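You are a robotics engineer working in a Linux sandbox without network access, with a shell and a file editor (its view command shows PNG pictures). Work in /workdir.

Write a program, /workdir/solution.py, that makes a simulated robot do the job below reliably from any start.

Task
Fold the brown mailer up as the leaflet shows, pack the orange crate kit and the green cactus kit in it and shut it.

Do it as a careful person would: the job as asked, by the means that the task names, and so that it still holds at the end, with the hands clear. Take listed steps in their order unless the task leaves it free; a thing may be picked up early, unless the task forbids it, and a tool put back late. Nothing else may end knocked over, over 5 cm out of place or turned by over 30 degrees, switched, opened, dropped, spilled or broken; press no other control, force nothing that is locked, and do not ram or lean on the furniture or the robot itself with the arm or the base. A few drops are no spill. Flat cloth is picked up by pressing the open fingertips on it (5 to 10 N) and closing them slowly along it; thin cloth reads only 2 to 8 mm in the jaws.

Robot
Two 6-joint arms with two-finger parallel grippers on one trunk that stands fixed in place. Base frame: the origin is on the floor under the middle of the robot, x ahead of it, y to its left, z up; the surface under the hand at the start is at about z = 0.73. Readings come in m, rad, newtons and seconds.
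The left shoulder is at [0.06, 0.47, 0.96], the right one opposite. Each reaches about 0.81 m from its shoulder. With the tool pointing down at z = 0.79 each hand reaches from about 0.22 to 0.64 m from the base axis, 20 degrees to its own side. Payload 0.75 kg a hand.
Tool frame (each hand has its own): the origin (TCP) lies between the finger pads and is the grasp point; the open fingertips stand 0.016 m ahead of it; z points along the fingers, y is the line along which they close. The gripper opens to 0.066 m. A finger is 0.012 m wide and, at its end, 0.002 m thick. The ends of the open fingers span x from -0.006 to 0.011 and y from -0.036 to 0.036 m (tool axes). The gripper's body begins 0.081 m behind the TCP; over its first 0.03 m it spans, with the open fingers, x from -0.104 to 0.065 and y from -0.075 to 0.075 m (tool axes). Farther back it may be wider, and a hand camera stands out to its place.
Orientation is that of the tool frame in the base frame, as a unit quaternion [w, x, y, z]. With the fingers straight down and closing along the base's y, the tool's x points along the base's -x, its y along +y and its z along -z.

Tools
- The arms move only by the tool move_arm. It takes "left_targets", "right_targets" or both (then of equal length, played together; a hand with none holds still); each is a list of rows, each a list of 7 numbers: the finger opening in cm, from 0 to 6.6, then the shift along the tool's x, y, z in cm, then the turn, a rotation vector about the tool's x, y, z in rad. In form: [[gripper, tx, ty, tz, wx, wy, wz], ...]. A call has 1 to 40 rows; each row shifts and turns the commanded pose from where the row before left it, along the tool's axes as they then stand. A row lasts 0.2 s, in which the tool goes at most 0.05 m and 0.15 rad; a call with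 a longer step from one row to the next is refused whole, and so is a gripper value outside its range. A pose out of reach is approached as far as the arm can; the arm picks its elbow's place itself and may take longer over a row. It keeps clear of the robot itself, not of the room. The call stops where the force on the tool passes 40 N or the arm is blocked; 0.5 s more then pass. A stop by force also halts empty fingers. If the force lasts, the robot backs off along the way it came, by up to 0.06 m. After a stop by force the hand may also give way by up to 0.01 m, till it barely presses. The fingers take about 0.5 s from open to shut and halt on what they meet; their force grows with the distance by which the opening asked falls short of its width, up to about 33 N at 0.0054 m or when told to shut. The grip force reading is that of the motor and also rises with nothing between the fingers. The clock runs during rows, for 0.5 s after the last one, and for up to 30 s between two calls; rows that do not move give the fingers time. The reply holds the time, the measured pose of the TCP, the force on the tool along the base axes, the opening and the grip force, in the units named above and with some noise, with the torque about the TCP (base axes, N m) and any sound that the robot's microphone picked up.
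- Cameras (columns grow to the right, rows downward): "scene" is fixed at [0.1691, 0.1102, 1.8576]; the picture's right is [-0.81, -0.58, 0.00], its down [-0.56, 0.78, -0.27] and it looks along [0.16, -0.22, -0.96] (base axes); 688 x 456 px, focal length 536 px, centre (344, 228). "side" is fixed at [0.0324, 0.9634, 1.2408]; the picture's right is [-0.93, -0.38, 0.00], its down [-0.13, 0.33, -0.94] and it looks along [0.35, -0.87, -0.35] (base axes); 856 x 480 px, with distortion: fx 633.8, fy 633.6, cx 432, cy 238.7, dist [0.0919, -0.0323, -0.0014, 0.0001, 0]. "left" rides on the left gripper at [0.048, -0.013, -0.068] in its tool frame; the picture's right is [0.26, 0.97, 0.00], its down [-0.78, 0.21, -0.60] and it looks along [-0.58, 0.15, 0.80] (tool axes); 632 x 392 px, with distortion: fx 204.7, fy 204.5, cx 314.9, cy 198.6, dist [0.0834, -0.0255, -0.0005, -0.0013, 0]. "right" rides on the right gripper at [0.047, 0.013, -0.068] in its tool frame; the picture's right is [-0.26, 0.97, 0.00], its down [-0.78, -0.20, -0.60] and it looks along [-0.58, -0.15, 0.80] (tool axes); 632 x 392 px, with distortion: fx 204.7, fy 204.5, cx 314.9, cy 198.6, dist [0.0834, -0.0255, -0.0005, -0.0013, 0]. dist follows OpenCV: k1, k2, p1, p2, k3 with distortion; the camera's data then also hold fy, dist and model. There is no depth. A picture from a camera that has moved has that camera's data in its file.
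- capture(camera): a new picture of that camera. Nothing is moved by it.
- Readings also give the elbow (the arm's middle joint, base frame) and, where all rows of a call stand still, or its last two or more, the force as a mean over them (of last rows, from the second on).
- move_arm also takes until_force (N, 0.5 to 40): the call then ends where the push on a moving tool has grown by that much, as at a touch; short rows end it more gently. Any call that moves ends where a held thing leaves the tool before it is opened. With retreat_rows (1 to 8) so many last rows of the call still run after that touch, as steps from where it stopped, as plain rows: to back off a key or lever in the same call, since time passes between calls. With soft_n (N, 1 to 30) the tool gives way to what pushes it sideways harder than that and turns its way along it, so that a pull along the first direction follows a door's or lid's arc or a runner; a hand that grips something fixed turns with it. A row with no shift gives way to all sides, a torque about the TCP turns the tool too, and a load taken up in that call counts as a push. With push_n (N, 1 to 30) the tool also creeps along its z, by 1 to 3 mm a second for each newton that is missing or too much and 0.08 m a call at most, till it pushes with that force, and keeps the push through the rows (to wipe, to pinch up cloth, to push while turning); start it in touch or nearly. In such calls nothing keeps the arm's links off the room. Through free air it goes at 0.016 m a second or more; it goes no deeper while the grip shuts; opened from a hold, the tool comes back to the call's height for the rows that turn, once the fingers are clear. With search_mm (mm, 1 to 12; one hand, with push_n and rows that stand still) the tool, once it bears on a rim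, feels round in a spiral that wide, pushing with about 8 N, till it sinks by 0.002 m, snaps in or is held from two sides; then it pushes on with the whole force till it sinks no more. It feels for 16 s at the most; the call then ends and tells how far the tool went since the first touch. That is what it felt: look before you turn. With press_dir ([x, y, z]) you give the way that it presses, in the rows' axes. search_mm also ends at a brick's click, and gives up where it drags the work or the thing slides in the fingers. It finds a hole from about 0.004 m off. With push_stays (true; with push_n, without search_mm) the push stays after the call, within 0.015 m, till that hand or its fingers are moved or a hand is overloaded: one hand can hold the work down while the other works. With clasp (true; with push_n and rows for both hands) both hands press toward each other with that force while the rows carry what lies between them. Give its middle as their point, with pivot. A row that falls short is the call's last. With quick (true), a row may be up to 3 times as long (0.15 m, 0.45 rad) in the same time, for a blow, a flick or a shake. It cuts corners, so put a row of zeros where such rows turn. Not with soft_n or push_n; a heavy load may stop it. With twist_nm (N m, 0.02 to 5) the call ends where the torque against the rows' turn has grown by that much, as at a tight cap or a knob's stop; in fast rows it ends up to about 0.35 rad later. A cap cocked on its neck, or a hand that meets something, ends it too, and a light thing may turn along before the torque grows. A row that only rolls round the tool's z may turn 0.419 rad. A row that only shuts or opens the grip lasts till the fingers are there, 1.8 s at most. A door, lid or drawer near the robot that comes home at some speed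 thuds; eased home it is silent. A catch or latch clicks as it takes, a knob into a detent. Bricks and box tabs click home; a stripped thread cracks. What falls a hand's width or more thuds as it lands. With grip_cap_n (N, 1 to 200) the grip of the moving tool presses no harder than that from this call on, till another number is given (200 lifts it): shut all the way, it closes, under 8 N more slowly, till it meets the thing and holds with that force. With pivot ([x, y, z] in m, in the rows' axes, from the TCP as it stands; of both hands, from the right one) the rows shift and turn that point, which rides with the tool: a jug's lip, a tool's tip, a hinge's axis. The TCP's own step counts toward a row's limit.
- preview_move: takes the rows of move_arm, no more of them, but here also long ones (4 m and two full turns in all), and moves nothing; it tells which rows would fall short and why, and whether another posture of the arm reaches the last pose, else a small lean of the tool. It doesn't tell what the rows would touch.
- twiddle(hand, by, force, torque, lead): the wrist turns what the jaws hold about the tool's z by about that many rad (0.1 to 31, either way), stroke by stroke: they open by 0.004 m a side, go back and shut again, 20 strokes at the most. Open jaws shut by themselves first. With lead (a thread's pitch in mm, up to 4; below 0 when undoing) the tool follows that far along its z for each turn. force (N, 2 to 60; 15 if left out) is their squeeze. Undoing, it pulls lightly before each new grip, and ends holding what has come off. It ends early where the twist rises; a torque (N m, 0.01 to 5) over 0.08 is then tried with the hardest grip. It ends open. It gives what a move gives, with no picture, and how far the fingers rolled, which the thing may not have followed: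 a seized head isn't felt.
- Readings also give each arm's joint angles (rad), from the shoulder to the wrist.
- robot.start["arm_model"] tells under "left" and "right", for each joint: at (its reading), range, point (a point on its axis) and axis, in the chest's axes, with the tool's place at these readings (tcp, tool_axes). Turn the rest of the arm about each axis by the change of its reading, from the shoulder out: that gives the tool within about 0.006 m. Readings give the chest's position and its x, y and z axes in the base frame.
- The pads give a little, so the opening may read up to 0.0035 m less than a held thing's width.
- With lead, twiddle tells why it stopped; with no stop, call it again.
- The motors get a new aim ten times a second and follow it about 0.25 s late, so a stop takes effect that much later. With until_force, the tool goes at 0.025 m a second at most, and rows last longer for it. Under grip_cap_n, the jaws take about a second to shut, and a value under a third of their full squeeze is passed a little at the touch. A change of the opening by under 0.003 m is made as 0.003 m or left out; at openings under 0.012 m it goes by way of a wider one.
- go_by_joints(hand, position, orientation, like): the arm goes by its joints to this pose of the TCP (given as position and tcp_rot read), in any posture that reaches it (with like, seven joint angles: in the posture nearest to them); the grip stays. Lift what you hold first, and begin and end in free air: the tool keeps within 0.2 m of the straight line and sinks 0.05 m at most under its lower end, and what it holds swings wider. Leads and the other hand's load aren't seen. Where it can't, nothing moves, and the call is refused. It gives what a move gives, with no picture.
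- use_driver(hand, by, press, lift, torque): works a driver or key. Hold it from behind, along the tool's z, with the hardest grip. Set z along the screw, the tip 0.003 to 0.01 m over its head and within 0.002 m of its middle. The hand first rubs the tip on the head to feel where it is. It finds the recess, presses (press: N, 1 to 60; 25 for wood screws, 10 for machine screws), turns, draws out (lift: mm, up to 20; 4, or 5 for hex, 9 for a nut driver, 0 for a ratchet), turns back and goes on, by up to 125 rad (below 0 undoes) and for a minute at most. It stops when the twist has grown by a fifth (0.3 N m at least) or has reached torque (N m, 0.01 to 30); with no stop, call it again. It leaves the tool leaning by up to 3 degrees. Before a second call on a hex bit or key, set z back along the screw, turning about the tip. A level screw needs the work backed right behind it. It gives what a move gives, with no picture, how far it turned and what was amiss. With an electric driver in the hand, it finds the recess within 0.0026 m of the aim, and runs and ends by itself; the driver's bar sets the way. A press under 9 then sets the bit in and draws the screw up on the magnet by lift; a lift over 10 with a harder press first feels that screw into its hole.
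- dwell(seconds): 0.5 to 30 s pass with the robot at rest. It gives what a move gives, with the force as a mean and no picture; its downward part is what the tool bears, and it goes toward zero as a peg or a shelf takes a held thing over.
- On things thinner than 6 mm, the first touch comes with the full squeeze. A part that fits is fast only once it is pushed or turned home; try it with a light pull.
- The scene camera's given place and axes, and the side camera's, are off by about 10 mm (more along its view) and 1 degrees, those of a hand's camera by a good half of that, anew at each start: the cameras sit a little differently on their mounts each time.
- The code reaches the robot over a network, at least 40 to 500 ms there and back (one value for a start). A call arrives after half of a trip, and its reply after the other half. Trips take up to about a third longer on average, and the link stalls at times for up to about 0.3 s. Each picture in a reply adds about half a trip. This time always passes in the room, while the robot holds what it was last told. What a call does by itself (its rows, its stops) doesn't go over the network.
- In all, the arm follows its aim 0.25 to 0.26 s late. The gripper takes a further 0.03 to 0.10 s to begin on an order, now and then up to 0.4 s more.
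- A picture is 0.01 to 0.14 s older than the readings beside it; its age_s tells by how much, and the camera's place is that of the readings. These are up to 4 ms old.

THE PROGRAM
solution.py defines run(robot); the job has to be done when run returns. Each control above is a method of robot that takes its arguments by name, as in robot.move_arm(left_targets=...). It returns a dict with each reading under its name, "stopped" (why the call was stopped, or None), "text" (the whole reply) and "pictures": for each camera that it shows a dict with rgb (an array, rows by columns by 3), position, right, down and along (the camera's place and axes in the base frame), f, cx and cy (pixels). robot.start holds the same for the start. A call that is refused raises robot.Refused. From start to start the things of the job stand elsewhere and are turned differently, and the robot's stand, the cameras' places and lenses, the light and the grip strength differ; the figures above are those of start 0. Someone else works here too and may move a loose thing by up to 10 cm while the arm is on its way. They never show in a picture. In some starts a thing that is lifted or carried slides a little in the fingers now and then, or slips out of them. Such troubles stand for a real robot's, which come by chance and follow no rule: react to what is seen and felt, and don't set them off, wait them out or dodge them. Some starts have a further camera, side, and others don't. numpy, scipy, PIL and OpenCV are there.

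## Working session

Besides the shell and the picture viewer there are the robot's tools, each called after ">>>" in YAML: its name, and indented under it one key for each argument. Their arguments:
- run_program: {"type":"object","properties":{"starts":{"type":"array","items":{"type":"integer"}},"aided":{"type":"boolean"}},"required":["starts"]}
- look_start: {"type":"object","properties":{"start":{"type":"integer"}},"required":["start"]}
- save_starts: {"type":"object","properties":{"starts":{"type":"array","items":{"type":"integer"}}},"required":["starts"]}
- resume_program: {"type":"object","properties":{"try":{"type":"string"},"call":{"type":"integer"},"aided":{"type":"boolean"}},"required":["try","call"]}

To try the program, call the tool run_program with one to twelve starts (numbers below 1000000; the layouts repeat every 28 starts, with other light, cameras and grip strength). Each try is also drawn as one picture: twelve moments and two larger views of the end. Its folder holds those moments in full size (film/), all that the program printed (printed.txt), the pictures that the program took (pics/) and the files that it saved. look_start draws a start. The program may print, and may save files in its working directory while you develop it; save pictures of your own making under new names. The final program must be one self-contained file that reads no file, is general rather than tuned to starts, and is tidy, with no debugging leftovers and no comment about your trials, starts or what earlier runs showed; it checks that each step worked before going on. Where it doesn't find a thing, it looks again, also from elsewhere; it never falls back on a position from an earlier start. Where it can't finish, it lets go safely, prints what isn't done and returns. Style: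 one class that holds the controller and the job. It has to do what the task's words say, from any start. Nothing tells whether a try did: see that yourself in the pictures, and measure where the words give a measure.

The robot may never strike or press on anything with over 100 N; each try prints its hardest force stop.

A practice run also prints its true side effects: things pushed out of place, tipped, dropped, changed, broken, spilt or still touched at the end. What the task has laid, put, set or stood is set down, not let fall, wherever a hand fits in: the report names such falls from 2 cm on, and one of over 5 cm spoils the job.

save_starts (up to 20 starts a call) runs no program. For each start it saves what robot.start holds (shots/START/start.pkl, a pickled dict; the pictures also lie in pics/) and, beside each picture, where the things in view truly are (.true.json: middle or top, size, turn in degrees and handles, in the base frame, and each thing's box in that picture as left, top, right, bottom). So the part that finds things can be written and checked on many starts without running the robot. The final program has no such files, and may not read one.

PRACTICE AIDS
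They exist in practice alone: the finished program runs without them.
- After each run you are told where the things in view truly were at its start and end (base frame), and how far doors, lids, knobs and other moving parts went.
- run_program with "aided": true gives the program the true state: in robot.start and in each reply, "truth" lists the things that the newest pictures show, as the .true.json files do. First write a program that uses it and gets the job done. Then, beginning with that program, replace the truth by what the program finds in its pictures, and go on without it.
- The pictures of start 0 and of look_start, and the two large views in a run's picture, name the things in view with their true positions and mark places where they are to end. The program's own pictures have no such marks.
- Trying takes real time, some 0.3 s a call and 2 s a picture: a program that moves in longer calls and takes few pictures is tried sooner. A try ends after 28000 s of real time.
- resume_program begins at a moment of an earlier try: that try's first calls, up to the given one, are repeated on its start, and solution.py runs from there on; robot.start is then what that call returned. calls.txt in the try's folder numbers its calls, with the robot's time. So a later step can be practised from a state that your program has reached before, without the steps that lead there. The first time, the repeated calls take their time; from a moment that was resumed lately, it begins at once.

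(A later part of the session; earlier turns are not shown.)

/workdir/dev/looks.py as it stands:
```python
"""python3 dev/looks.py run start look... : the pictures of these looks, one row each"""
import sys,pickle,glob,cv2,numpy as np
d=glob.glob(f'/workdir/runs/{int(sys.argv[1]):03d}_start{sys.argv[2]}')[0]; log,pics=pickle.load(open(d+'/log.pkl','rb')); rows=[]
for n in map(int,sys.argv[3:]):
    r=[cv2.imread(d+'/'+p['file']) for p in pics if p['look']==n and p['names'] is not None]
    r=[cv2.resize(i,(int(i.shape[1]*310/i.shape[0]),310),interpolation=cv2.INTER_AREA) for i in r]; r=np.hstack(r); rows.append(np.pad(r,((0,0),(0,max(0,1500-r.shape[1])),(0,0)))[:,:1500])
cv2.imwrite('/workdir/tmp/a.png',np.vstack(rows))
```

```bash
cd /workdir && cat src/s_sides.py src/x_job.py
```

```text
class Sides:
    def raise_side(self, hand):
        """Pries a side flap up and swings it against the ears; it springs back to where the jaws can get under it."""
        def under(outer, top, inner, along):
            x, z = ([88, 1.5] + 63 * ray(outer) + 7 * ray(outer + top)
                    + along * ray(outer + top + inner) + 3.5 * ray(outer + top + inner - 90))
            return self.spot(hand, (x, 0, max(z, 3)), 180, 45, 90)

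        outer, top, inner = (own(hand, name) for name in ("outer", "top", "inner"))
        if self.fold[inner] + self.fold[top] + 2 * self.fold[outer] < 7:
            self.pry(hand, self.swinger(hand, "inner", 0, 90), 62, 42, 8)
            self.fold[inner] = 10
        first = under(0, 0, 10, 50)
        self.fly(gap=0, **{hand: [self.spot(hand, (250, 0, 55), 180, 55, 90), self.beside(hand, first, 30, 0, -4)]})
        self.move(speed=0.07, **{hand: [raised(first, -4), under(6, 5, 20, 42), under(20, 8, 30, 38), under(40, 8, 30, 38),
                                        under(60, 8, 28, 38), under(80, 8, 28, 38)]})
        self.move(speed=0.12, **{hand: [under(60, 5, 20, 38), under(40, 0, 15, 38), under(30, 0, 10, 42)]})
        self.fold.update({outer: 32, top: 6, inner: 19})
        self.fly(gap=0.057, **{hand: [self.beside(hand, under(30, 0, 10, 42), 45, 0, -10),
                                      self.spot(hand, (255, -10, 90), 180, 50, 90)]})
        self.look(outer, top, inner)
        expect(self.fold[outer] >= 18, "the side flap did not come up")

    def on_strip(self, hand, outer, slope, back=0, gap=0, push=0):
        """A key frame with the inner wall between the fingers and their tips at the outer wall's top crease."""
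        x, z = [88, 1.5] + 63 * ray(outer) + (back - 1) * ray(slope)
        frame = self.spot(hand, (x, -18, z), 180, slope, 90) @ pose(rotation=turn(1, min(11 - 0.3 * slope, 0)))
        return frame, gap / 1000, self.toward(hand, -push * np.insert(ray(outer), 1, 0))

    def curl_side(self, hand):
        """Clamps the inner wall and the narrow top strip as one, and bends the crease that they hang on."""
        def at(*key, **more):
            return self.on_strip(hand, *key, **more)

        start = self.angle(hand, "outer")
        slope = max(start + 8, 42)
        self.move(speed=0.1, **{hand: [at(start, slope + 10, 85, 60), at(start, slope + 8, 40, 56),
                                       at(start, slope + 2, 0, 40), at(start, slope, 0, 14)]})
        expect(self.pinch(hand), "the jaws missed the side flap")
        self.move(spin=0.5, rest=2, **{hand: [at(start - 3, slope + 15, push=2), at(24, 76, push=3),
                                              at(14, 88, push=3), at(8, 96, push=2)]})
        self.probe("twist")
        self.move(speed=0.1, **{hand: [at(22, 86), at(38, 84)]})
        self.fold.update({own(hand, "outer"): 38, own(hand, "top"): 44, own(hand, "inner"): 12})

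    def let_side_go(self, hand):
        self.grip(hand, 0.04)
        self.fold[own(hand, "outer")] = 30
        self.move(speed=0.15, **{hand: self.on_strip(hand, 36, 80, 75, 50)})
        self.fly(gap=0.057, **{hand: [self.spot(hand, (225, -10, 115), 180, 60, 90), self.spot(hand, (215, 0, 70), 180, 47, 90)]})
        self.look(*(own(hand, name) for name in ("outer", "top", "inner")))
        expect(self.angle(hand, "top") + self.angle(hand, "inner") > 35, "the side flap did not curl")

    def hold_upright(self, hand, wall, force):
        """Pinches a wall's folded ear from above, draws the wall upright by it and presses the ear on the floor.

        Without a force it eases the wall back instead, to where friction keeps it.
        """
        ear, sign = wall + " ear", 1 if wall == "back" else -1

        def at(angle, height=0):
            point = self.on(hand, ear, (123, sign * (89 - 2.5 * sign), 1.5), {wall: angle, ear: 90})
            frame = self.spot(hand, point + [0, -0.18 * height, height], 180, 90, -90)
            return frame @ pose(rotation=turn(1, angle - 70 if wall == "back" else 82 - angle))

        self.fly(gap=0.056, **{hand: at(self.fold[wall], 45)})
        self.look(wall)
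        start = self.fold[wall]
        self.move(speed=0.12, **{hand: [self.beside(hand, at(start), 3, 0, 0), (at(start), 0.012)]})
        expect(self.pinch(hand), f"the jaws missed the {ear}")
        self.move(speed=0.04, spin=0.3, rest=1,
                  **{hand: [(at(a), 0, [0, 0, -max(force, 4) * n / 3]) for n, a in enumerate(np.linspace(start, 94, 4))]})
        self.fold[wall] = 91
        if not force:
            self.move(speed=0.02, spin=0.15, rest=1, **{hand: at(90)})
            self.fold[wall] = 87

    def leave_ear(self, hand):
        frame = self.goal[hand][0]
        self.move(**{hand: frame})
        self.grip(hand, 0.038)
        self.move(speed=0.1, **{hand: frame @ pose(mm(0, 0, -60))})

    def across_side(self, hand, pad, slope, gap, force=(0, 0)):
        """A key frame with the jaws across a side wall; the outer fingertip and the force are given as (x, z)."""
        x, z = pad + gap / 2 * ray(slope + 90)
        frame = self.spot(hand, (x, np.interp(slope, [46, 57, 85], [8, -16, -9]), z), 180, slope, 90)
        frame = frame @ pose(rotation=turn(1, np.interp(slope, [50, 80], [-5, -21])))
        return frame, gap / 1000, self.toward(hand, [force[0], 0, force[1]])

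    def behind_side(self, hand, outer, slope, below, push):
        """A key frame with the outer fingertip behind the outer wall, so far below its top."""
        pad = [88, 1.5] + 63 * ray(outer) + 1.5 * ray(outer - 90) - below * ray(max(slope, outer))
        return self.across_side(hand, pad, slope, 57, push * ray(outer + 90))

    def astride_side(self, hand, height, slope, gap, down=2.0, inward=0.0):
        return self.across_side(hand, np.array([89.5, height]), slope, gap, (-inward, -down))

    def close_side(self, hand):
        """Comes in low: the upper fingertip tips the inner wall over the ears, which brings the outer wall against them."""
        entry = [self.across_side(hand, np.array(pad), 44, 57) for pad in ((220, 16), (160, 16))]
        self.fly(gap=0.057, **{hand: entry[0][0]})
        self.move(speed=0.08, **{hand: entry[1:] + [self.behind_side(hand, *key) for key in (
            (26, 44, 8, 1), (40, 44, 10, 1.5), (52, 46, 12, 1.5))]})
        self.fold.update({own(hand, "outer"): 80, own(hand, "top"): 54, own(hand, "inner"): 20,
                          own(hand, "back ear"): 86, own(hand, "front ear"): 86})
        self.probe("closed")

    def roll_over(self, hand):
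        """The lower fingertip stands the outer wall up, the upper one swings the inner wall down behind the ears."""
        self.move(speed=0.08, **{hand: [self.behind_side(hand, *key) for key in (
            (70, 50, 13, 1.5), (82, 54, 14, 2), (91, 57, 16, 2.5))]})
        self.probe("up")
        self.fold.update({own(hand, "outer"): 90, own(hand, "top"): 81, own(hand, "inner"): 98,
                          own(hand, "back ear"): 90, own(hand, "front ear"): 90})
        for keys in (((46, 65, 60, 1.5, 2), (34, 73, 55, 2, 1.5), (26, 81, 47, 2, 1), (21, 89, 38, 2, 0)),
                     ((20, 92, 32, 1, 0), (20, 88, 24, 1, 0), (20, 85, 18, 1, 0), (20, 85, 14, 1, 0))):
            self.move(speed=0.04, spin=0.3, **{hand: [self.astride_side(hand, *key) for key in keys]})
            self.probe("in")
            expect(self.lag(hand) < 0.018, "the side wall does not roll")

    def clamp_side(self, hand, force=0, lean=0):
        """Shuts the jaws on a rolled side wall and leaves them, without force, where they have got to."""
        frame = self.astride_side(hand, 22, 90 + lean, 10)[0]
        self.move(**{hand: (frame, None, [0, 0, -force])})
        expect(0.005 < self.grip(hand, 0) < 0.014, "the side wall does not close")
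        self.move(**{hand: pose(self.tip(hand)[:3, 3], frame[:3, :3])})
        self.probe("clamped")

    def rock(self, hand):
        """Rocks the clamped jaws inward: that shears the inner wall down, and its tabs find their slots as it is let go."""
        def at(lean, force):
            return pose(point, self.astride_side(hand, 22, 90 + lean, 10)[0][:3, :3]), None, [0, 0, -force]

        point = self.goal[hand][0][:3, 3]
        self.move(spin=0.3, rest=2, **{hand: [(self.goal[hand][0], None, [0, 0, -6]), at(8, 7)]})
        self.probe("rocked")
        self.move(spin=0.3, **{hand: at(5, 3)})
        self.grip(hand, 0.022)
        self.move(**{hand: at(0, 0)})
        self.probe("opened")

    def carry(self, hand, place):
        """Moves the box by a finished side wall to a place, and turns it square."""
        self.clamp_side(hand)
        held = inv(self.mailer()) @ self.goal[hand][0]
        self.state[PART["mailer"]] = *place, rad(-90)
        self.doubt(0.004, 2)
        self.move(speed=0.06, spin=0.3, **{hand: self.mailer() @ held})
        self.grip(hand, 0.03)

    def tamp(self, hand):
        """Presses on a rolled wall from above, harder and harder, until its tabs drop in."""
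        rim = self.spot(hand, (84.5, -7, 67), 180, 86, 90) @ pose(rotation=turn(1, -21))
        self.grip(hand, 0)
        self.fly(**{hand: raised(rim, 14)})
        for force in (4, 8, 14, 20):
            self.move(speed=0.04, rest=2, **{hand: [rim, (rim, 0, [0, 0, -force])]})
            self.probe(f"tamp {force}")
            if "click" in self.heard:
                break
        self.lift(hand, by=30)

    def fold_side(self, hand):
        """Stands the outer wall up, rolls the inner wall over the ears and presses its tabs into the floor.

        The walls must stand upright for that. Until a finished side keeps them so, the other hand holds
        the back wall during the roll, and then draws the front wall's ear into the lightly clamped side.
        """
        holder, first, self.heard = OTHER[hand], not self.latched, ""
        self.hold_floor(holder, 15 if first else 24, -17, 68, SIDES_AT, 0.008 if first else 0.02)
        self.fly(gap=OPEN, **{hand: self.spot(hand, (190, -20, 110), 180, 80, 90)})
        self.raise_side(hand)
        self.curl_side(hand)
        if first:
            self.lift(holder, by=100)
            self.fly(gap=0.04, **{holder: [self.spot(holder, (70, -40, 140), 180, 85, 150),
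                                           self.spot(holder, (90, -40, 140), 180, 90, 0)]})
            if self.fold["front"] < 86:
                self.hold_upright(holder, "front", 0)
                self.leave_ear(holder)
                self.probe("front")
            self.hold_upright(holder, "back", 13)
            self.probe("back")
        self.let_side_go(hand)
        self.close_side(hand)
        self.roll_over(hand)
        for _ in range(6):
            if "click" not in self.heard:
                self.clamp_side(hand, lean=-5)
                self.rock(hand)
        self.grip(hand, 0.022)
        self.move(speed=0.1, **{hand: (raised(self.goal[hand][0], 62), 0.03)})
        if "click" not in self.heard:
            self.tamp(hand)
        if "click" in self.heard:
            self.latched.add(hand)
        if first:
            self.leave_ear(holder)
            self.fly(**{holder: self.spot(holder, (140, -40, 140), 180, 90, 0)})
        else:
            self.leave_floor(holder)
        self.stand_by(holder)
        if hand in self.latched:
            self.fly(gap=0.04, **{hand: self.astride_side(hand, 85, 90, 10)[0]})
            self.look()
            self.carry(hand, SIDES_AT if first else PACKING_AT)
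            self.lift(hand, by=70)
        self.fly(**{hand: self.spot(hand, (150, -25, 130), 180, 80, 80)})
        self.stand_by(hand)
        self.look(*(own(hand, name) for name in ("outer", "top", "inner")), "back", "front")
        return hand in self.latched
class Job:
    def steps(self):
        yield "find the mailer", self.find_mailer
        yield "calibrate the arms", self.calibrate
        yield "move the kits aside", self.park_kits
        yield "lay the blank square", self.place_blank
        yield "calibrate the arms", self.calibrate
        yield "lift the lid", self.lift_lid
        yield "lift the front wall", self.lever_front
        yield "fold the back wall", self.fold_back
        yield "fold the front wall", self.fold_front
        for hand in ("right", "left"):
            yield f"fold the {hand} ears", self.fold_ears, hand
        for hand in ("right", "left"):
            yield f"fold the {hand} side wall", self.fold_side, hand
        for name in KITS:
            yield f"pack the {name} kit", self.pack, name
        yield "fold the left wing", self.fold_wing, "left"
        yield "bend the tuck flap", self.bend_tuck, "right"
        yield "fold the right wing", self.fold_wing, "right"
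        yield "shut the lid", self.shut_lid, "right"

    def attempt(self, what, step, *arguments):
        """Tries a step until its check passes; after a mishap the hands let go and it is seen how things stand."""
        for _ in range(3):
            try:
                if step(*arguments):
                    return
                trouble = "its check failed"
            except RuntimeError as error:
                trouble = str(error)
                self.probe("mishap: " + trouble)
                self.on_rim.clear()
                self.withdraw()
                self.look(*PANELS)
        raise RuntimeError(f"could not {what}: {trouble}")

    def probe(self, tag):
        pass
```

>>> resume_program:
  try: "106_start133"
  call: 398
  aided: true

```text
start 133: the program ran to its end; ended at 695 s after 29 calls; force stops 1, the hardest at 40 N; side effects: mailer is still touched; mailer lid is still touched; picture: runs/107_start133/film.png
truly, at the start (base frame, m): brown mailer middle [0.297, -0.045, 0.731], turned -93.0 degrees; orange crate kit middle [0.491, 0.193, 0.738], turned -96.0 degrees; brown mailer inside top [0.301, -0.046, 0.733], turned -93.0 degrees; green cactus kit middle [0.346, 0.296, 0.739], turned -103.0 degrees; brown mailer left inner wall middle [0.308, 0.143, 0.731], turned to 0.0 degrees (shut 90.0, open 0.0); brown mailer left wall top middle [0.306, 0.109, 0.731], turned to 0.0 degrees (shut 90.0, open 0.0); brown mailer left outer wall middle [0.304, 0.074, 0.731], turned to -0.0 degrees (shut 90.0, open 0.0); pink-potted cactus middle [0.43, 0.365, 0.753], turned -81.0 degrees; brown mailer left back ear middle [0.39, 0.059, 0.731], turned to 0.0 degrees (shut 90.0, open 0.0); blue-potted cactus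 middle [0.49, 0.365, 0.745], turned -63.0 degrees; brown mailer left lid wing middle [0.477, 0.044, 0.731], turned to 0.0 degrees (shut 90.0, open 0.0); brown mailer left front ear middle [0.217, 0.07, 0.731], turned to -0.0 degrees (shut 90.0, open 0.0); red-potted cactus middle [0.43, 0.425, 0.745], turned -90.0 degrees; brown mailer front wall middle [0.209, -0.04, 0.731], turned to 0.0 degrees (shut 90.0, open 0.0); white-potted cactus middle [0.55, 0.365, 0.749], turned -45.0 degrees; brown mailer right outer wall middle [0.29, -0.165, 0.731], turned to -0.0 degrees (shut 90.0, open 0.0)
truly, at the end (base frame, m): brown mailer middle [0.393, -0.014, 0.731], turned -91.0 degrees; orange crate kit middle [0.345, 0.414, 0.738], turned 45.0 degrees; brown mailer inside top [0.397, -0.014, 0.733], turned -91.0 degrees; green cactus kit middle [0.346, 0.296, 0.739], turned -103.0 degrees; brown mailer left wall top middle [0.396, 0.141, 0.732], turned to -0.1 degrees (shut 90.0, open 0.0); brown mailer right inner wall middle [0.391, -0.096, 0.765], turned to 100.5 degrees (shut 90.0, open 0.0); brown mailer front wall middle [0.335, -0.013, 0.763], turned to 88.2 degrees (shut 90.0, open 0.0); brown mailer right front ear middle [0.358, -0.099, 0.762], turned to 89.5 degrees (shut 90.0, open 0.0); brown mailer left outer wall middle [0.395, 0.106, 0.732], turned to 0.3 degrees (shut 90.0, open 0.0); brown mailer left inner wall middle [0.397, 0.175, 0.732], turned to -0.1 degrees (shut 90.0, open 0.0); brown mailer right outer wall middle [0.391, -0.103, 0.763], turned to 89.7 degrees (shut 90.0, open 0.0); brown mailer left front ear middle [0.362, 0.073, 0.762], turned to 86.0 degrees (shut 90.0, open 0.0); brown mailer right back ear middle [0.422, -0.1, 0.762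], turned to 89.5 degrees (shut 90.0, open 0.0); brown mailer right wall top middle [0.391, -0.099, 0.795], turned to 78.7 degrees (shut 90.0, open 0.0); brown mailer back wall middle [0.449, -0.015, 0.763], turned to 89.6 degrees (shut 90.0, open 0.0); brown mailer left back ear middle [0.426, 0.072, 0.762], turned to 85.2 degrees (shut 90.0, open 0.0)
truly, parts that move: brown mailer left inner wall turns from 90 (shut) to 0 (open) degrees: 0 at the start, -0.1 to 12.3 on the way, -0.1 at the end; brown mailer left wall top turns from 90 (shut) to 0 (open) degrees: 0 at the start, -0.1 to 11.5 on the way, -0.1 at the end; brown mailer left outer wall turns from 90 (shut) to 0 (open) degrees: -0 at the start, -0 to 0.8 on the way, 0.3 at the end; brown mailer left back ear turns from 90 (shut) to 0 (open) degrees: 0 at the start, 0 to 93.8 on the way, 85.2 at the end; brown mailer left lid wing turns from 90 (shut) to 0 (open) degrees: 0 at the start, 0 to 0.3 on the way, 0.2 at the end; brown mailer left front ear turns from 90 (shut) to 0 (open) degrees: -0 at the start, -0 to 89.5 on the way, 86 at the end; brown mailer front wall turns from 90 (shut) to 0 (open) degrees: 0 at the start, 0 to 92.4 on the way, 88.2 at the end; brown mailer right outer wall turns from 90 (shut) to 0 (open) degrees: -0 at the start, -0 to 90.4 on the way, 89.7 at the end
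```

```bash
cd /workdir && dev/LG 107 133 'rw|L|lw' | tail -40; tail -8 runs/107_start133/printed.txt; cat runs/107_start133/calls.txt | tail -30 | cut -c1-200
```

```text
resumed /workdir/runs/106_start133/ck_12_651.5.pkl 651.5
== 12 fold the left side wall (call 400, 653s, real cpu 1s)
401   resync le5,5,9 g40.7 re-4,-3,-5 g40.3 CLICK | 395,-12,-89 lfe=86 lbe=85 ro=90 rt=79 ri=100 rfe=90 rbe=90
402   resynced le-1,-2,1 g40.7 re-4,-3,-5 g40.3 CLICK | 395,-12,-89 lfe=86 lbe=85 ro=90 rt=79 ri=100 rfe=90 rbe=90
402   resync le-1,-2,1 g40.7 re-4,-3,-5 g40.3 CLICK | 395,-12,-89 lfe=86 lbe=85 ro=90 rt=79 ri=100 rfe=90 rbe=90
403   resynced le-2,-2,-0 g40.7 re-2,-3,-6 g40.3 CLICK | 395,-12,-89 lfe=86 lbe=85 ro=90 rt=79 ri=100 rfe=90 rbe=90
408 look43 hold_floor>hold | 394,-12,-89 F=88 B=90 lfe=86 lbe=85 ro=90 rt=79 ri=100 rfe=90 rbe=90
414 look44 raise_side>pry | 392,-15,-91 F=88 B=90 lfe=86 lbe=85 ro=90 rt=79 ri=100 rfe=90 rbe=90
   STOPPED raise_side:1179 stopped in row 5 (left hand): the force on the tool passed its limit at 40 N (the readings
426 look45 raise_side | 393,-14,-91 F=88 B=90 lfe=86 lbe=85 ro=90 rt=79 ri=100 rfe=90 rbe=90
GAVE UP the jaws missed the side flap
398 651.5 s dwell
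399 652.9 s dwell
400 654.1 s move_arm
401 655.3 s go_by_joints
402 656.4 s go_by_joints
403 660.7 s move_arm
404 662.0 s move_arm
405 662.4 s capture
406 663.0 s capture
407 663.5 s capture
408 665.8 s move_arm
409 667.5 s move_arm
410 668.8 s move_arm
411 669.2 s capture
412 669.8 s capture
413 670.4 s capture
414 672.5 s move_arm
415 674.0 s move_arm
416 676.4 s move_arm
417 677.9 s move_arm
418 680.1 s move_arm
419 681.9 s move_arm
420 685.5 s move_arm
421 687.6 s move_arm
422 689.1 s move_arm
423 689.5 s capture
424 690.0 s capture
425 690.6 s capture
426 693.7 s move_arm
427 695.2 s move_arm
```

```bash
cd /workdir && cat src/m_motion.py src/o_hands.py
```

```text
class Motion:
    def setup_arms(self):
        self.readings = self.robot.start
        model = self.readings["arm_model"]
        self.shoulder = {h: pose(np.add(self.readings["chest position"], model[h]["point"][1])) for h in HANDS}
        self.joints = {}
        self.trail = {h: np.array([STICK, -STICK]) for h in HANDS}    # behind the aim, either way
        self.way = {h: np.zeros(6) for h in HANDS}
        self.note(self.readings)
        self.aim = {h: self.read_tcp(h) for h in HANDS}
        self.goal = {h: (self.tip(h), OPEN, np.zeros(3)) for h in HANDS}
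        self.planned = dict(self.joints)

    def note(self, reply):
        self.readings = reply
        for h in HANDS:
            read = np.delete(reply[h + "_joint angles"], 2) * [SIDE[h], 1, 1, SIDE[h], 1, SIDE[h]]
            self.joints[h] = inverse(inv(self.shoulder[h]) @ self.read_tcp(h) @ pose(FINGERTIP), read)

    def read_tcp(self, hand):
        w, x, y, z = self.readings[hand + "_tcp_rot"]
        return pose(self.readings[hand + "_position"], Rotation.from_quat([x, y, z, w]).as_matrix())

    def tip(self, hand, joints=None, state=None):
        """Where the fingertips' middle truly is."""
        offset, stand, _ = (self.state if state is None else state)[PART[hand]].reshape(3, 6)
        return self.shoulder[hand] @ nudge(stand) @ forward((self.joints[hand] if joints is None else joints) + offset)[0]

    def sampled(self, hand, keys, speed, spin):
        """The way through the key frames (pose, opening, force), cut into rows."""
        rows, last = [], self.goal[hand]
        for key in keys:
            key = key if isinstance(key, tuple) else (key,)
            frame = key[0]
            gap = key[1] if len(key) > 1 and key[1] is not None else last[1]
            force = np.array(key[2], float) if len(key) > 2 else np.zeros(3)
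            distance, angle = apart(last[0], frame)
            count = int(np.ceil(max(distance / speed / 0.2, angle / spin / 0.2, norm(force - last[2]) / 8, 0.5)))
            for share in np.arange(1, count + 1) / count:
                rows.append((between(last[0], frame, share), last[1] + share * (gap - last[1]),
                             last[2] + share * (force - last[2])))
            last = (frame, gap, force)
        return rows

    def aims(self, hand, rows):
        """What to command so that the soft, sticking joints follow these rows."""
        shoulder, q, way = self.shoulder[hand], self.planned[hand], self.way[hand]
        offset, stand, _ = self.state[PART[hand]].reshape(3, 6)
        for frame, gap, force in rows:
            wanted = inverse(inv(shoulder @ nudge(stand)) @ frame, q + offset) - offset
            load = GIVE * (forward(wanted)[1].T @ force)
            way = np.clip(way + wrap(wanted - q) / 0.002, -1, 1)
            q = wanted
            up, down = self.trail[hand]
            trail = (up + down) / 2 + way * (up - down) / 2
            yield shoulder @ forward(q + load + trail)[0] @ pose(-FINGERTIP), gap, q, way

    def move(self, speed=0.2, spin=0.65, rest=0, free=False, grip=None, **paths):
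        """Plays the hands' paths together; a path that is not played in full is an error."""
        rows = {h: self.sampled(h, p if isinstance(p, list) else [p], speed, spin) for h, p in paths.items()}
        count = max(map(len, rows.values())) + rest
        plans = {h: list(self.aims(h, r + r[-1:] * (count - len(r)))) for h, r in rows.items()}
        still = {h: (self.aim[h], self.goal[h][1]) for h in HANDS}
        for h in plans:
            self.goal[h], self.planned[h], self.way[h] = rows[h][-1], *plans[h][-1][2:]
        whole = self.play([still | {h: plans[h][i][:2] for h in plans} for i in range(count)], list(plans), grip)
        if not whole:
            for h in HANDS if self.readings["stopped"] else plans:
                self.aim[h], self.planned[h] = self.read_tcp(h), self.joints[h]
                self.goal[h] = (self.tip(h), self.goal[h][1], np.zeros(3))
            raise RuntimeError(self.readings["stopped"] or "a pose is out of reach")
        for h in plans if free else ():
            _, _, q, way = plans[h][-1]
            error = np.clip(wrap(q - self.joints[h]), -0.01, 0.01) * (STICK > 0)
            self.trail[h] += 0.35 * error * np.array([way > 0.9, way < -0.9])

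    def play(self, stations, hands, grip):
        """Commands these poses and openings in turn.

        Card that slides out from between the jaws is no reason to give up, nor is a single force stop:
        much of the force that is read is the joints' own friction.
        """
        options, excuses = {} if grip is None else {"grip_cap_n": grip}, "left the tool|force on the tool"
        while stations:
            table, leads_to = {h: [] for h in hands}, []
            for i, station in enumerate(stations):
                sizes = [apart(self.aim[h], station[h][0]) for h in hands]
                parts = int(np.ceil(max(max(d / 0.049, a / 0.148, 0.5) for d, a in sizes)))
                if len(leads_to) + parts > 40:
                    break
                leads_to += [i] * parts
                for h in hands:
                    start, (end, gap) = self.aim[h], station[h]
                    for share in np.arange(1, parts + 1) / parts:
                        here = between(start, end, share)
                        step = inv(self.aim[h]) @ here
                        table[h].append([min(max(gap * 100, 0), 6.6), *step[:3, 3] * 100, *rotvec(step[:3, :3])])
                        self.aim[h] = here
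            reply = self.robot.move_arm(**{h + "_targets": t for h, t in table.items()}, **options)
            self.note(reply)
            self.heard += reply["text"]
            stop = re.search(rf"row (\d+).*({excuses})", reply["stopped"] or "")
            if stop:
                self.aim = {h: self.read_tcp(h) for h in HANDS}
                stations, hands, options = stations[leads_to[min(int(stop[1]), len(leads_to)) - 1]:], HANDS, {}
                excuses = "left the tool" if "force" in stop[2] else excuses
            elif reply["stopped"] or "short" in reply["text"] or "out of reach" in reply["text"]:
                return False
            else:
                stations = stations[leads_to[-1] + 1:]
        return True

    def grip(self, hand, gap, cap=200):
        """Works the jaws alone and waits for them. Returns their opening."""
        self.goal[hand] = (self.goal[hand][0], gap, self.goal[hand][2])
        self.play([{h: (self.aim[h], self.goal[h][1]) for h in HANDS}] * 2, [hand], cap)
        return self.readings[hand + "_finger_gap"]

    def resync(self, hand):
        """In free air: makes sure that the robot's commanded pose is the one that is reckoned with here."""
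        x, y, z, w = Rotation.from_matrix(self.aim[hand][:3, :3]).as_quat()
        try:
            self.note(self.robot.go_by_joints(hand=hand, position=self.aim[hand][:3, 3].tolist(), orientation=[w, x, y, z],
                                              like=list(self.readings[hand + "_joint angles"])))
        except self.robot.Refused:
            pass

    def lag(self, hand):
        return apart(self.tip(hand), self.goal[hand][0])[0]

    def at_ease(self, hand, frame):
        """Whether the arm takes this pose well within its limits, with the gripper off the robot's plate."""
        q = inverse(inv(self.shoulder[hand]) @ frame)
        body = apply(frame, BODY)
        return (q[1] < 1.08 and 0.62 < q[2] < 2.85 and 0.35 < q[4] < 2.0 and max(abs(q[3]), abs(q[5])) < 2.8
                and np.all((body[:, 0] > PLATE[0]) | (body[:, 2] > PLATE[1])))
WORK = pose([0.338, -0.045, TABLE], turn(2, -90))      # where the blank is folded: its lid away from the robot


class Hands:
    def spot(self, hand, point, azimuth=180, slope=90, roll=90, frame=None):
        """A fingertip pose in the mailer's frame (mm, degrees), given for the right hand, mirrored for the left."""
        mirror = np.diag([SIDE[hand], 1, 1])
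        tool = mirror @ facing(azimuth, slope, roll) @ np.diag([1, SIDE[hand], 1])
        return (self.mailer() if frame is None else frame) @ pose(mirror @ mm(*point), tool)

    def toward(self, hand, vector):
        """A direction in the mailer's frame, given for the right hand, in base axes."""
        return self.mailer()[:3, :3] @ np.multiply(vector, [SIDE[hand], 1, 1])

    def beside(self, hand, frame, *by):
        return shifted(frame, self.toward(hand, mm(*by)))

    def angle(self, hand, name):
        return self.fold[own(hand, name)]

    def on(self, hand, name, point, change):
        """Where a point of a panel (mm, in the flat blank) goes if some creases change; all as for the right hand."""
        mirror = np.array([SIDE[hand], 1, 1])
        fold = self.fold | {own(hand, key): angle for key, angle in change.items()}
        return folded(own(hand, name), point * mirror, fold) * mirror

    def nip(self, hand, name, point, heading, change=(), up=1, back=0, lift=0):
        """A pose with the pads on a panel's faces and the fingers pointing along a heading in its plane."""
        mirror = np.diag([SIDE[hand], 1, 1])
        along, across = np.r_[ray(heading), 0], np.array([0, 0, up])
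        tool = mirror @ np.c_[np.cross(across, along), across, along] @ np.diag([1, SIDE[hand], 1])
        fold = self.fold | {own(hand, key): angle for key, angle in dict(change).items()}
        place = mirror @ (mm(*point, 1.5 + lift) - along * back / 1000)
        return self.mailer() @ panel_frames(fold)[own(hand, name)] @ pose(place, tool)

    def route(self, hand, frames):
        """These poses, with more between them so that the wrist's joints turn evenly and it never passes straight."""
        back = inv(self.shoulder[hand])
        last = self.goal[hand][0]
        q = inverse(back @ last, self.planned[hand])
        for frame in frames:
            end = inverse(back @ frame)
            count = int(np.abs(end - q)[3:].max() / 0.4) + 1
            for share in np.arange(1, count) / count:
                here, joints = back @ between(last, frame, share), q + share * (end - q)
                for _ in range(6):
                    here[:3, :3] = between(here, forward(joints)[0], 0.6)[:3, :3]
                    joints[:3] = inverse(here)[:3]
                yield self.shoulder[hand] @ pose(here[:3, 3], forward(joints)[0][:3, :3])
            yield frame
            last, q = frame, end

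    def fly(self, gap=None, rest=0, **goals):
        """A move through free air."""
        paths = {h: [(frame, gap) for frame in self.route(h, g if isinstance(g, list) else [g])]
                 for h, g in goals.items()}
        self.move(speed=0.24, spin=0.72, rest=rest, free=True, **paths)

    def stand_by(self, *hands):
        """Takes hands to where they are clear of the mailer and see it."""
        self.fly(gap=0.04, **{h: self.spot(h, (190, -10, 160), 180, 72, 60) for h in hands})
        for hand in hands:
            if self.lag(hand) > 0.007:
                self.probe("resync")
                self.resync(hand)
                self.probe("resynced")

    def hold(self, hand, point, *tool, gap=0, force=16):
        """Presses the fingertips on the card that lies flat, after a last look from above."""
        self.fly(gap=gap, **{hand: raised(self.spot(hand, (*point, 3), *tool), 30)})
        self.look()
        frame = self.spot(hand, (*point, 3), *tool)
        self.move(speed=0.06, **{hand: [frame, (frame, gap, [0, 0, -force])]})

    def lift(self, *hands, by=60):
        """Takes the force off, then rises."""
        self.move(speed=0.15, **{h: [self.goal[h][0], raised(self.goal[h][0], by)] for h in hands})

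    def slide(self, hand, by):
        """Slides what the hand presses on. Returns how far the fingertips went."""
        frame, gap, force = self.goal[hand]
        start, end = self.tip(hand), shifted(frame, by)
        pull = force - 0.2 * force[2] * unit(by)
        self.move(speed=0.1, **{hand: [(frame, gap, pull), (end, gap, pull), (end, gap, force)]})
        went = (self.tip(hand) - start)[:2, 3]
        self.move(**{hand: (shifted(frame, np.r_[went, 0]), gap, force)})
        return went

    def drag(self, hand, place, within=0.012):
        """Slides the mailer, under the hand that holds it, to a place that it is too far from."""
        way = place - self.state[PART["mailer"]][:2]
        if norm(way) > within:
            self.state[PART["mailer"]][:2] += self.slide(hand, np.r_[way, 0])
            self.doubt(0.004 + 0.05 * norm(way), 2 + 20 * norm(way))
            self.look()

    def pinch(self, hand):
        """Shuts the jaws. Returns whether there is one layer of card between them."""
        return 0.0008 < self.grip(hand, 0) < 0.004

    def swinger(self, hand, name, place, roll, slope=79):
        """Makes key frames that put the outer pad's tip under a panel, at a radius and angle about its crease."""
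        _, point, axis, _ = PANELS[own("right", name)]
        out = np.array([-axis[1], axis[0], 0])
        crease = np.r_[point + place * np.abs(axis), 0]
        azimuth = np.degrees(np.arctan2(-out[1], -out[0]))

        def key(radius, angle, height=0.0, push=0.0, gap=OPEN):
            root, tip = self.on(hand, name, crease + np.outer([0, radius], out), {name: angle})
            frame = self.spot(hand, tip + [0, 0, height], azimuth, slope, roll)
            across = frame[:3, 1] * np.sign(frame[2, 1])
            return shifted(frame, across * gap / 2), gap, self.toward(hand, push * unit(root - tip))
        return key

    def pry(self, hand, key, reach, degrees, squeeze):
        """Lifts a flat panel by its edge: the pad stands on the table, presses on the edge and swings up with it."""
        self.fly(gap=OPEN, **{hand: key(reach + 4, 0, 25)[0]})
        self.look()
        self.move(speed=0.04, **{hand: [key(reach + 4, 0, -1), key(reach, 0, -1)]})
        frame, gap, force = self.goal[OTHER[hand]]

        def braced(*keys):
            return {hand: list(keys), OTHER[hand]: [(frame, gap, force - 0.8 * k[2] * [1, 1, 0]) for k in keys]}

        self.move(**braced(*[key(reach, 0, -1, push) for push in np.linspace(0, squeeze, 4)[1:]]))
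        self.move(**braced(*[key(reach, angle, 0, squeeze) for angle in np.linspace(5, degrees, int(degrees / 6))]))
        self.move(**braced(key(reach, degrees), key(reach + 10, degrees, 4), key(reach + 20, degrees, 8)))

    def crease(self, hand, name, point, heading, up, top, rest, upright=0):
        """Takes a flap of the lid by its faces, bends it to `top` and follows it as it springs back to `rest`.

        Meanwhile the back wall may be drawn upright by some degrees.
        """
        def at(angle, back=0, drawn=0):
            return self.nip(hand, name, point, heading, {name: angle, "back": self.fold["back"] + drawn}, up, back)

        self.fly(gap=0.04, **{hand: at(self.angle(hand, name), 60)})
        self.look(own(hand, name))
        start = self.angle(hand, name)
        self.move(speed=0.12, **{hand: [at(start, 50), at(start)]})
        expect(self.pinch(hand), f"the jaws missed the {name}")
        there, back = np.linspace([start, 0, 0], [top, 0, upright], 9), np.linspace([top, 0, upright], [rest, 0, 0], 5)
        self.move(speed=0.08, **{hand: [at(*key) for key in (*there, *back)]})
        self.fold[own(hand, name)] = rest
        self.grip(hand, 0.03)
        self.move(speed=0.15, **{hand: at(rest, 60)})

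    def withdraw(self):
        """Lets go of everything and backs both hands out, along their fingers, to above the mailer."""
        self.move(rest=2, **{h: (self.goal[h][0], min(max(self.goal[h][1], self.readings[h + "_finger_gap"] + 0.008), OPEN))
                             for h in HANDS})
        for hand in sorted(HANDS, key=lambda h: -self.tip(h)[2, 3]):
            frame = self.goal[hand][0]
            here = apply(inv(self.mailer()), frame[:3, 3])
            if abs(here[0]) < 0.17 or here[2] < 0.1:
                back = np.clip((0.11 - here[2]) / max(-frame[2, 2], 0.1), 0.05, 0.11)
                frame = frame @ pose([0, 0, -back])
                frame = shifted(frame, [0, 0, max(TABLE + 0.11 - frame[2, 3], 0)])
                self.move(speed=0.1, **{hand: frame})
            self.fly(**{hand: shifted(frame, [0, -SIDE[hand] * 0.06, 0.02])})
        self.fly(gap=0.04, **{h: self.spot(h, (230, 20, 170), 180, 75, 60, WORK) for h in HANDS})
```

```bash
cd /workdir && cat dev/tips.py; grep -n "STOPPED" -A2 runs/107_start133/log.txt | cut -c1-700; python3 dev/tips.py 107 133 left 668 690
```

```text
"""tips.py run start hand t0 t1 : fingertip (calibrated) in the true mailer frame, per call"""
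import sys,glob,pickle; sys.path.insert(0,'/workdir/dev')
from run import *
run,start,h,t0,t1=sys.argv[1:6]
d=glob.glob(f'/workdir/runs/{int(run):03d}_start{start}')[0]
log,pics=pickle.load(open(d+'/log.pkl','rb'))
s=Aided.__new__(Aided); s.__dict__.update(pickle.load(open(sorted(glob.glob(d+'/ck_*'))[0],'rb'))); s.truth=dict(s.truth)
for r in log:
    for t in r.get('truth',[]): s.truth[t['name'].replace('brown mailer ','')]=t
    if float(t0)<=r['clock']<=float(t1):
        s.note(r); s.state[-3:]=s.true_place()+s.gauge; T=inv(s.mailer())@s.tip(h); g=r[h+'_finger_gap']
        a,b=(apply(T,[0,k*g/2,0])*1000 for k in(1,-1))
        print(f"{r['clock']:.1f} mid",T[:3,3]*1000,'pads',a,b,'F',s.mailer()[:3,:3].T@r[h+'_ft_force'],(r['stopped'] or '')[:40])
9:   STOPPED fold_side>raise_side:1179 stopped in row 5 (left hand): the force on the tool passed its limit at 40 N (the readings
10-426 689s look45 fold_side>raise_side:1185 | 393,-14,-91 F=88 B=90 L=-8 lfe=86 lbe=85 ro=90 rt=79 ri=100 rfe=90 rbe=90
11-GAVE UP the jaws missed the side flap
668.8 mid [-194.   -10.3   29.5] pads [-226.3  -11.5   23.7] [-161.7   -9.1   35.4] F [-3.3 -6.5  2.9] 
672.5 mid [-192.4   -2.6    7.6] pads [-224.9   -2.9    1.5] [-159.9   -2.3   13.7] F [-11.9 -12.9  18.7] 
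674.0 mid [-190.3   -2.6    7. ] pads [-222.8   -2.6    1.2] [-157.7   -2.6   12.8] F [-21.   -7.1  20.8] 
676.4 mid [-180.7   -3.    32.1] pads [-213.3   -2.8   26.6] [-148.1   -3.2   37.5] F [-11.8   0.3  -3.3] 
677.9 mid [-189.4   -4.5   57.2] pads [-221.7   -4.7   51.5] [-157.    -4.3   63. ] F [ 5.9  5.8 -3.9] 
680.1 mid [-237.4    0.2    1.8] pads [-237.4    0.2    1.8] [-237.4    0.2    1.8] F [-6.8 -6.9 14.5] 
681.9 mid [-225.5    9.7    4.4] pads [-225.5    9.7    4.4] [-225.5    9.7    4.4] F [1.7 2.6 1.1] stopped in row 5 (left hand): the force 
685.5 mid [-89.1  -1.4 108. ] pads [-89.1  -1.4 108. ] [-89.1  -1.4 108. ] F [-5.1 -5.7  2.5] 
687.6 mid [-186.5   -0.9   62.8] pads [-186.5   -0.9   62.8] [-186.5   -0.9   62.8] F [1.1 1.  4. ] 
689.1 mid [-257.1  -12.    85.7] pads [-278.7  -11.9   67.4] [-235.5  -12.1  104. ] F [ 2.8  6.2 -5.9] 
```

```bash
cd /workdir && cat dev/run.py; python3 dev/looks.py 107 133 44 45
```

```text
"""development harness: logging, checkpoints, and stand-ins for sight that use the truth"""
import pickle,os,glob,time,traceback
from core import *
import core
cv2.setNumThreads(1)
np.set_printoptions(precision=1,suppress=True,linewidth=170)
LONG={'front':'front wall','back':'back wall','lid':'lid','tuck':'tuck flap'}
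for h in HANDS: LONG.update({f'{h} outer':f'{h} outer wall',f'{h} top':f'{h} wall top',f'{h} inner':f'{h} inner wall',f'{h} wing':f'{h} lid wing',f'{h} front ear':f'{h} front ear',f'{h} back ear':f'{h} back ear'})
SHORT={n:(''.join(w[0] for w in n.split()) if ' ' in n else {'front':'F','back':'B','lid':'L','tuck':'T'}[n]) for n in LONG}
KITNAME={'orange':'orange crate kit','green':'green cactus kit'}
class Spy:
    def __init__(s,robot,dev): s._r=robot; s._d=dev; s.start=robot.start; s.Refused=robot.Refused
    def __getattr__(s,n):
        f=getattr(s._r,n)
        def g(**k):
            r=f(**k); s._d.spy(n,k,r); return r
        return g
class Logged(Packer):
    SKIP=('robot','out','log','pics','readings','truth','seen','fresh','t0')
    def __init__(s,robot):
        s.out=open('log.txt','w'); s.truth={}; s.seen={}; s.fresh={}; s.log=[]; s.pics=[]; s.ncall=0; s.nlook=0; s.step=0; s.names=None; s.t0=time.time()
        s.spy('start',{},robot.start); Packer.__init__(s,Spy(robot,s))
    def p(s,*a): print(*a,file=s.out,flush=True)
    def spy(s,n,k,r):
        if n!='start': s.ncall+=1
        if 'truth' in r:
            s.seen={t['name'].replace('brown mailer ',''):t for t in r['truth']}; s.truth.update(s.seen); s.fresh.update(s.seen)
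        if r.get('stopped'): s.p('   STOPPED',s.where(),r['stopped'][:90])
        for l in r.get('text','').split('\n'):
            if n!='start' and any(w in l for w in('sound','heard','short','click','thud')): s.p('   TEXT',s.where(),l[:330])
        if n=='capture':
            c=k['camera']; p=r['pictures'][c]; name=f'p{len(s.pics):03d}_{c}.png'; cv2.imwrite(name,p['rgb'][:,:,::-1])
            s.pics.append({a:b for a,b in p.items() if a!='rgb'}|dict(file=name,camera=c,look=s.nlook,step=s.step,names=s.names,where=s.where(),truth=dict(s.seen),joints={h:s.joints[h].copy() for h in HANDS},state=s.state.copy(),spread=s.spread.copy(),fold=dict(s.fold),tcp={h:s.read_tcp(h) for h in HANDS},gaps={h:s.readings[h+'_finger_gap'] for h in HANDS},shoulder=s.shoulder,ncall=s.ncall))
        else: s.log.append({a:b for a,b in r.items() if a not in('pictures','text','arm_model')})
    def where(s):
        st=[f for f in traceback.extract_stack() if f.filename.endswith('core.py') and f.name not in('move','play','attempt','capture','fly','look')]
        return '>'.join(f'{f.name}' for f in st[-2:])+(f':{st[-1].lineno}' if st else '')
    def save(s): pickle.dump((s.log,s.pics),open('log.pkl','wb'))
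    def angles(s,T): return ' '.join(f"{SHORT[n]}={T[l]['now']:.0f}" for n,l in LONG.items() if l in T and abs(T[l]['now'])>2.5)
    def q(s,tag='',T=None):
        m=s.truth.get('brown mailer')
        s.p(f"{s.ncall} {s.readings['clock']:.0f}s",tag,'|',*(['%.0f,%.0f,%.0f'%(m['centre'][0]*1000,m['centre'][1]*1000,m['yaw'])+(f" tilt{m['tilt']}" if m['tilt'] else ''),s.angles(T or s.seen)] if m else []))
    def err(s,h):
        T=s.tip(h);G=s.goal[h][0]; e=s.mailer()[:3,:3].T@(T-G)[:3,3]*1000; return f"{h[0]}e{e[0]:.0f},{e[1]:.0f},{e[2]:.0f} g{s.readings[h+'_finger_gap']*1000:.1f}"
    def tab(s):
        o=''
        for h in HANDS:
            a=[s.truth.get(LONG[f'{h} {n}'],{}).get('now',0) for n in('outer','top','inner')]
            if sum(a)>235 and h not in s.latched:
                p=np.array([88,1.5])+63*ray(a[0])+7*ray(a[0]+a[1])+64.5*ray(sum(a)); o+=f' [o{a[0]:.1f} t{a[1]:.1f} tab {p[0]:.1f},{p[1]:.1f}]'
        return o+(' CLICK' if 'click' in s.heard else '')
    def probe(s,tag): s.mark(); s.q(f"  {tag} {s.err('left')} {s.err('right')}"+s.tab())
    def mark(s):
        pickle.dump({k:v for k,v in s.__dict__.items() if k not in s.SKIP}|{'truth':s.truth},open(f'ck_{s.step:02d}_{s.readings["clock"]:.1f}.pkl','wb'))
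    def resume(s):
        c=s.readings['clock']
        if c>0:
            n=os.getcwd().split('start')[-1].split('_')[0]
            f=min(sorted(glob.glob(f'/workdir/runs/*_start{n}/ck_*_*.pkl'))[::-1],key=lambda f:abs(float(f[:-4].split('_')[-1])-c))
            t=s.truth; s.__dict__.update(pickle.load(open(f,'rb'))); s.truth.update(t); s.note(s.readings); s.p('resumed',f,c)
    def main(s,until=99,skip=()):
        try:
            s.resume()
            for i,(what,*step) in enumerate(s.steps()):
                if i<s.step or i in skip: continue
                if i>until: break
                s.step=i; s.note(s.robot.dwell(seconds=.5)); s.mark(); s.p(f'== {i} {what} (call {s.ncall}, {s.readings["clock"]:.0f}s, real {time.time()-s.t0:.0f}s cpu {time.process_time():.0f}s)')
                s.attempt(what,*step); s.save()
            s.step=i; s.note(s.robot.dwell(seconds=.5)); s.mark(); s.p(f'== END (call {s.ncall}, {s.readings["clock"]:.0f}s, real {time.time()-s.t0:.0f}s cpu {time.process_time():.0f}s)')
        except RuntimeError as e: s.p('GAVE UP',e)
        except Exception: s.p(traceback.format_exc()[-900:])
        finally: s.save()
    def true_place(s):
        m=s.truth['brown mailer']; return np.array([*m['centre'][:2],rad(m['yaw'])])
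    def true_kit(s,name):
        t=s.truth[KITNAME[name]]; return pose([*t['centre'][:2],t['foot_top_z'][0]],turn(2,t['yaw']-90))
class Aided(Logged):
    gauge=np.zeros(3)
    def regauge(s): s.gauge=s.state[-3:]-s.true_place(); s.gauge[2]=0
    def calibrate(s):
        ok=Packer.calibrate(s); s.regauge(); s.p('   gauge',s.gauge*1000,'yaw',np.degrees(wrap(s.state[-1]-s.true_place()[2])).round(1)); return ok
    def look(s,*names):
        s.nlook+=1; s.names=names; s.fresh={}; pics=[s.capture(c) for c in('scene','left','right')]; s.names=None
        s.state[-3:]=s.true_place()+s.gauge
        for n,l in LONG.items():
            if l in s.fresh: s.fold[n]=s.fresh[l]['now']
        s.q(f'look{s.nlook} {s.where()}',s.fresh)
    def find_kit(s,name,hand,near):
        s.nlook+=1; s.names=(name,); s.capture(hand); s.names=None
        K=shifted(s.true_kit(name),s.gauge*[1,1,0]); K=min((K,K@pose(rotation=turn(2,180))),key=lambda k:apart(k,near)[1]); s.kits[name]=K
        t=s.truth[KITNAME[name]]; s.p('   kit',name,hand,t['centre'],t['yaw'],t['tilt']); return K
    def locate_kit(s,name):
        s.nlook+=1; s.names=(name,); s.capture('scene'); s.capture('left'); s.names=None
        s.kits[name]=shifted(s.true_kit(name),s.gauge*[1,1,0]); return s.kits[name]
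    def packed(s,name):
        K=inv(s.mailer())@shifted(s.true_kit(name),s.gauge*[1,1,0]); s.p('   packed',name,K[:3,3]*1000,s.truth[KITNAME[name]]['tilt']); return abs(K[0,3])<.06 and abs(K[1,3])<.02
```

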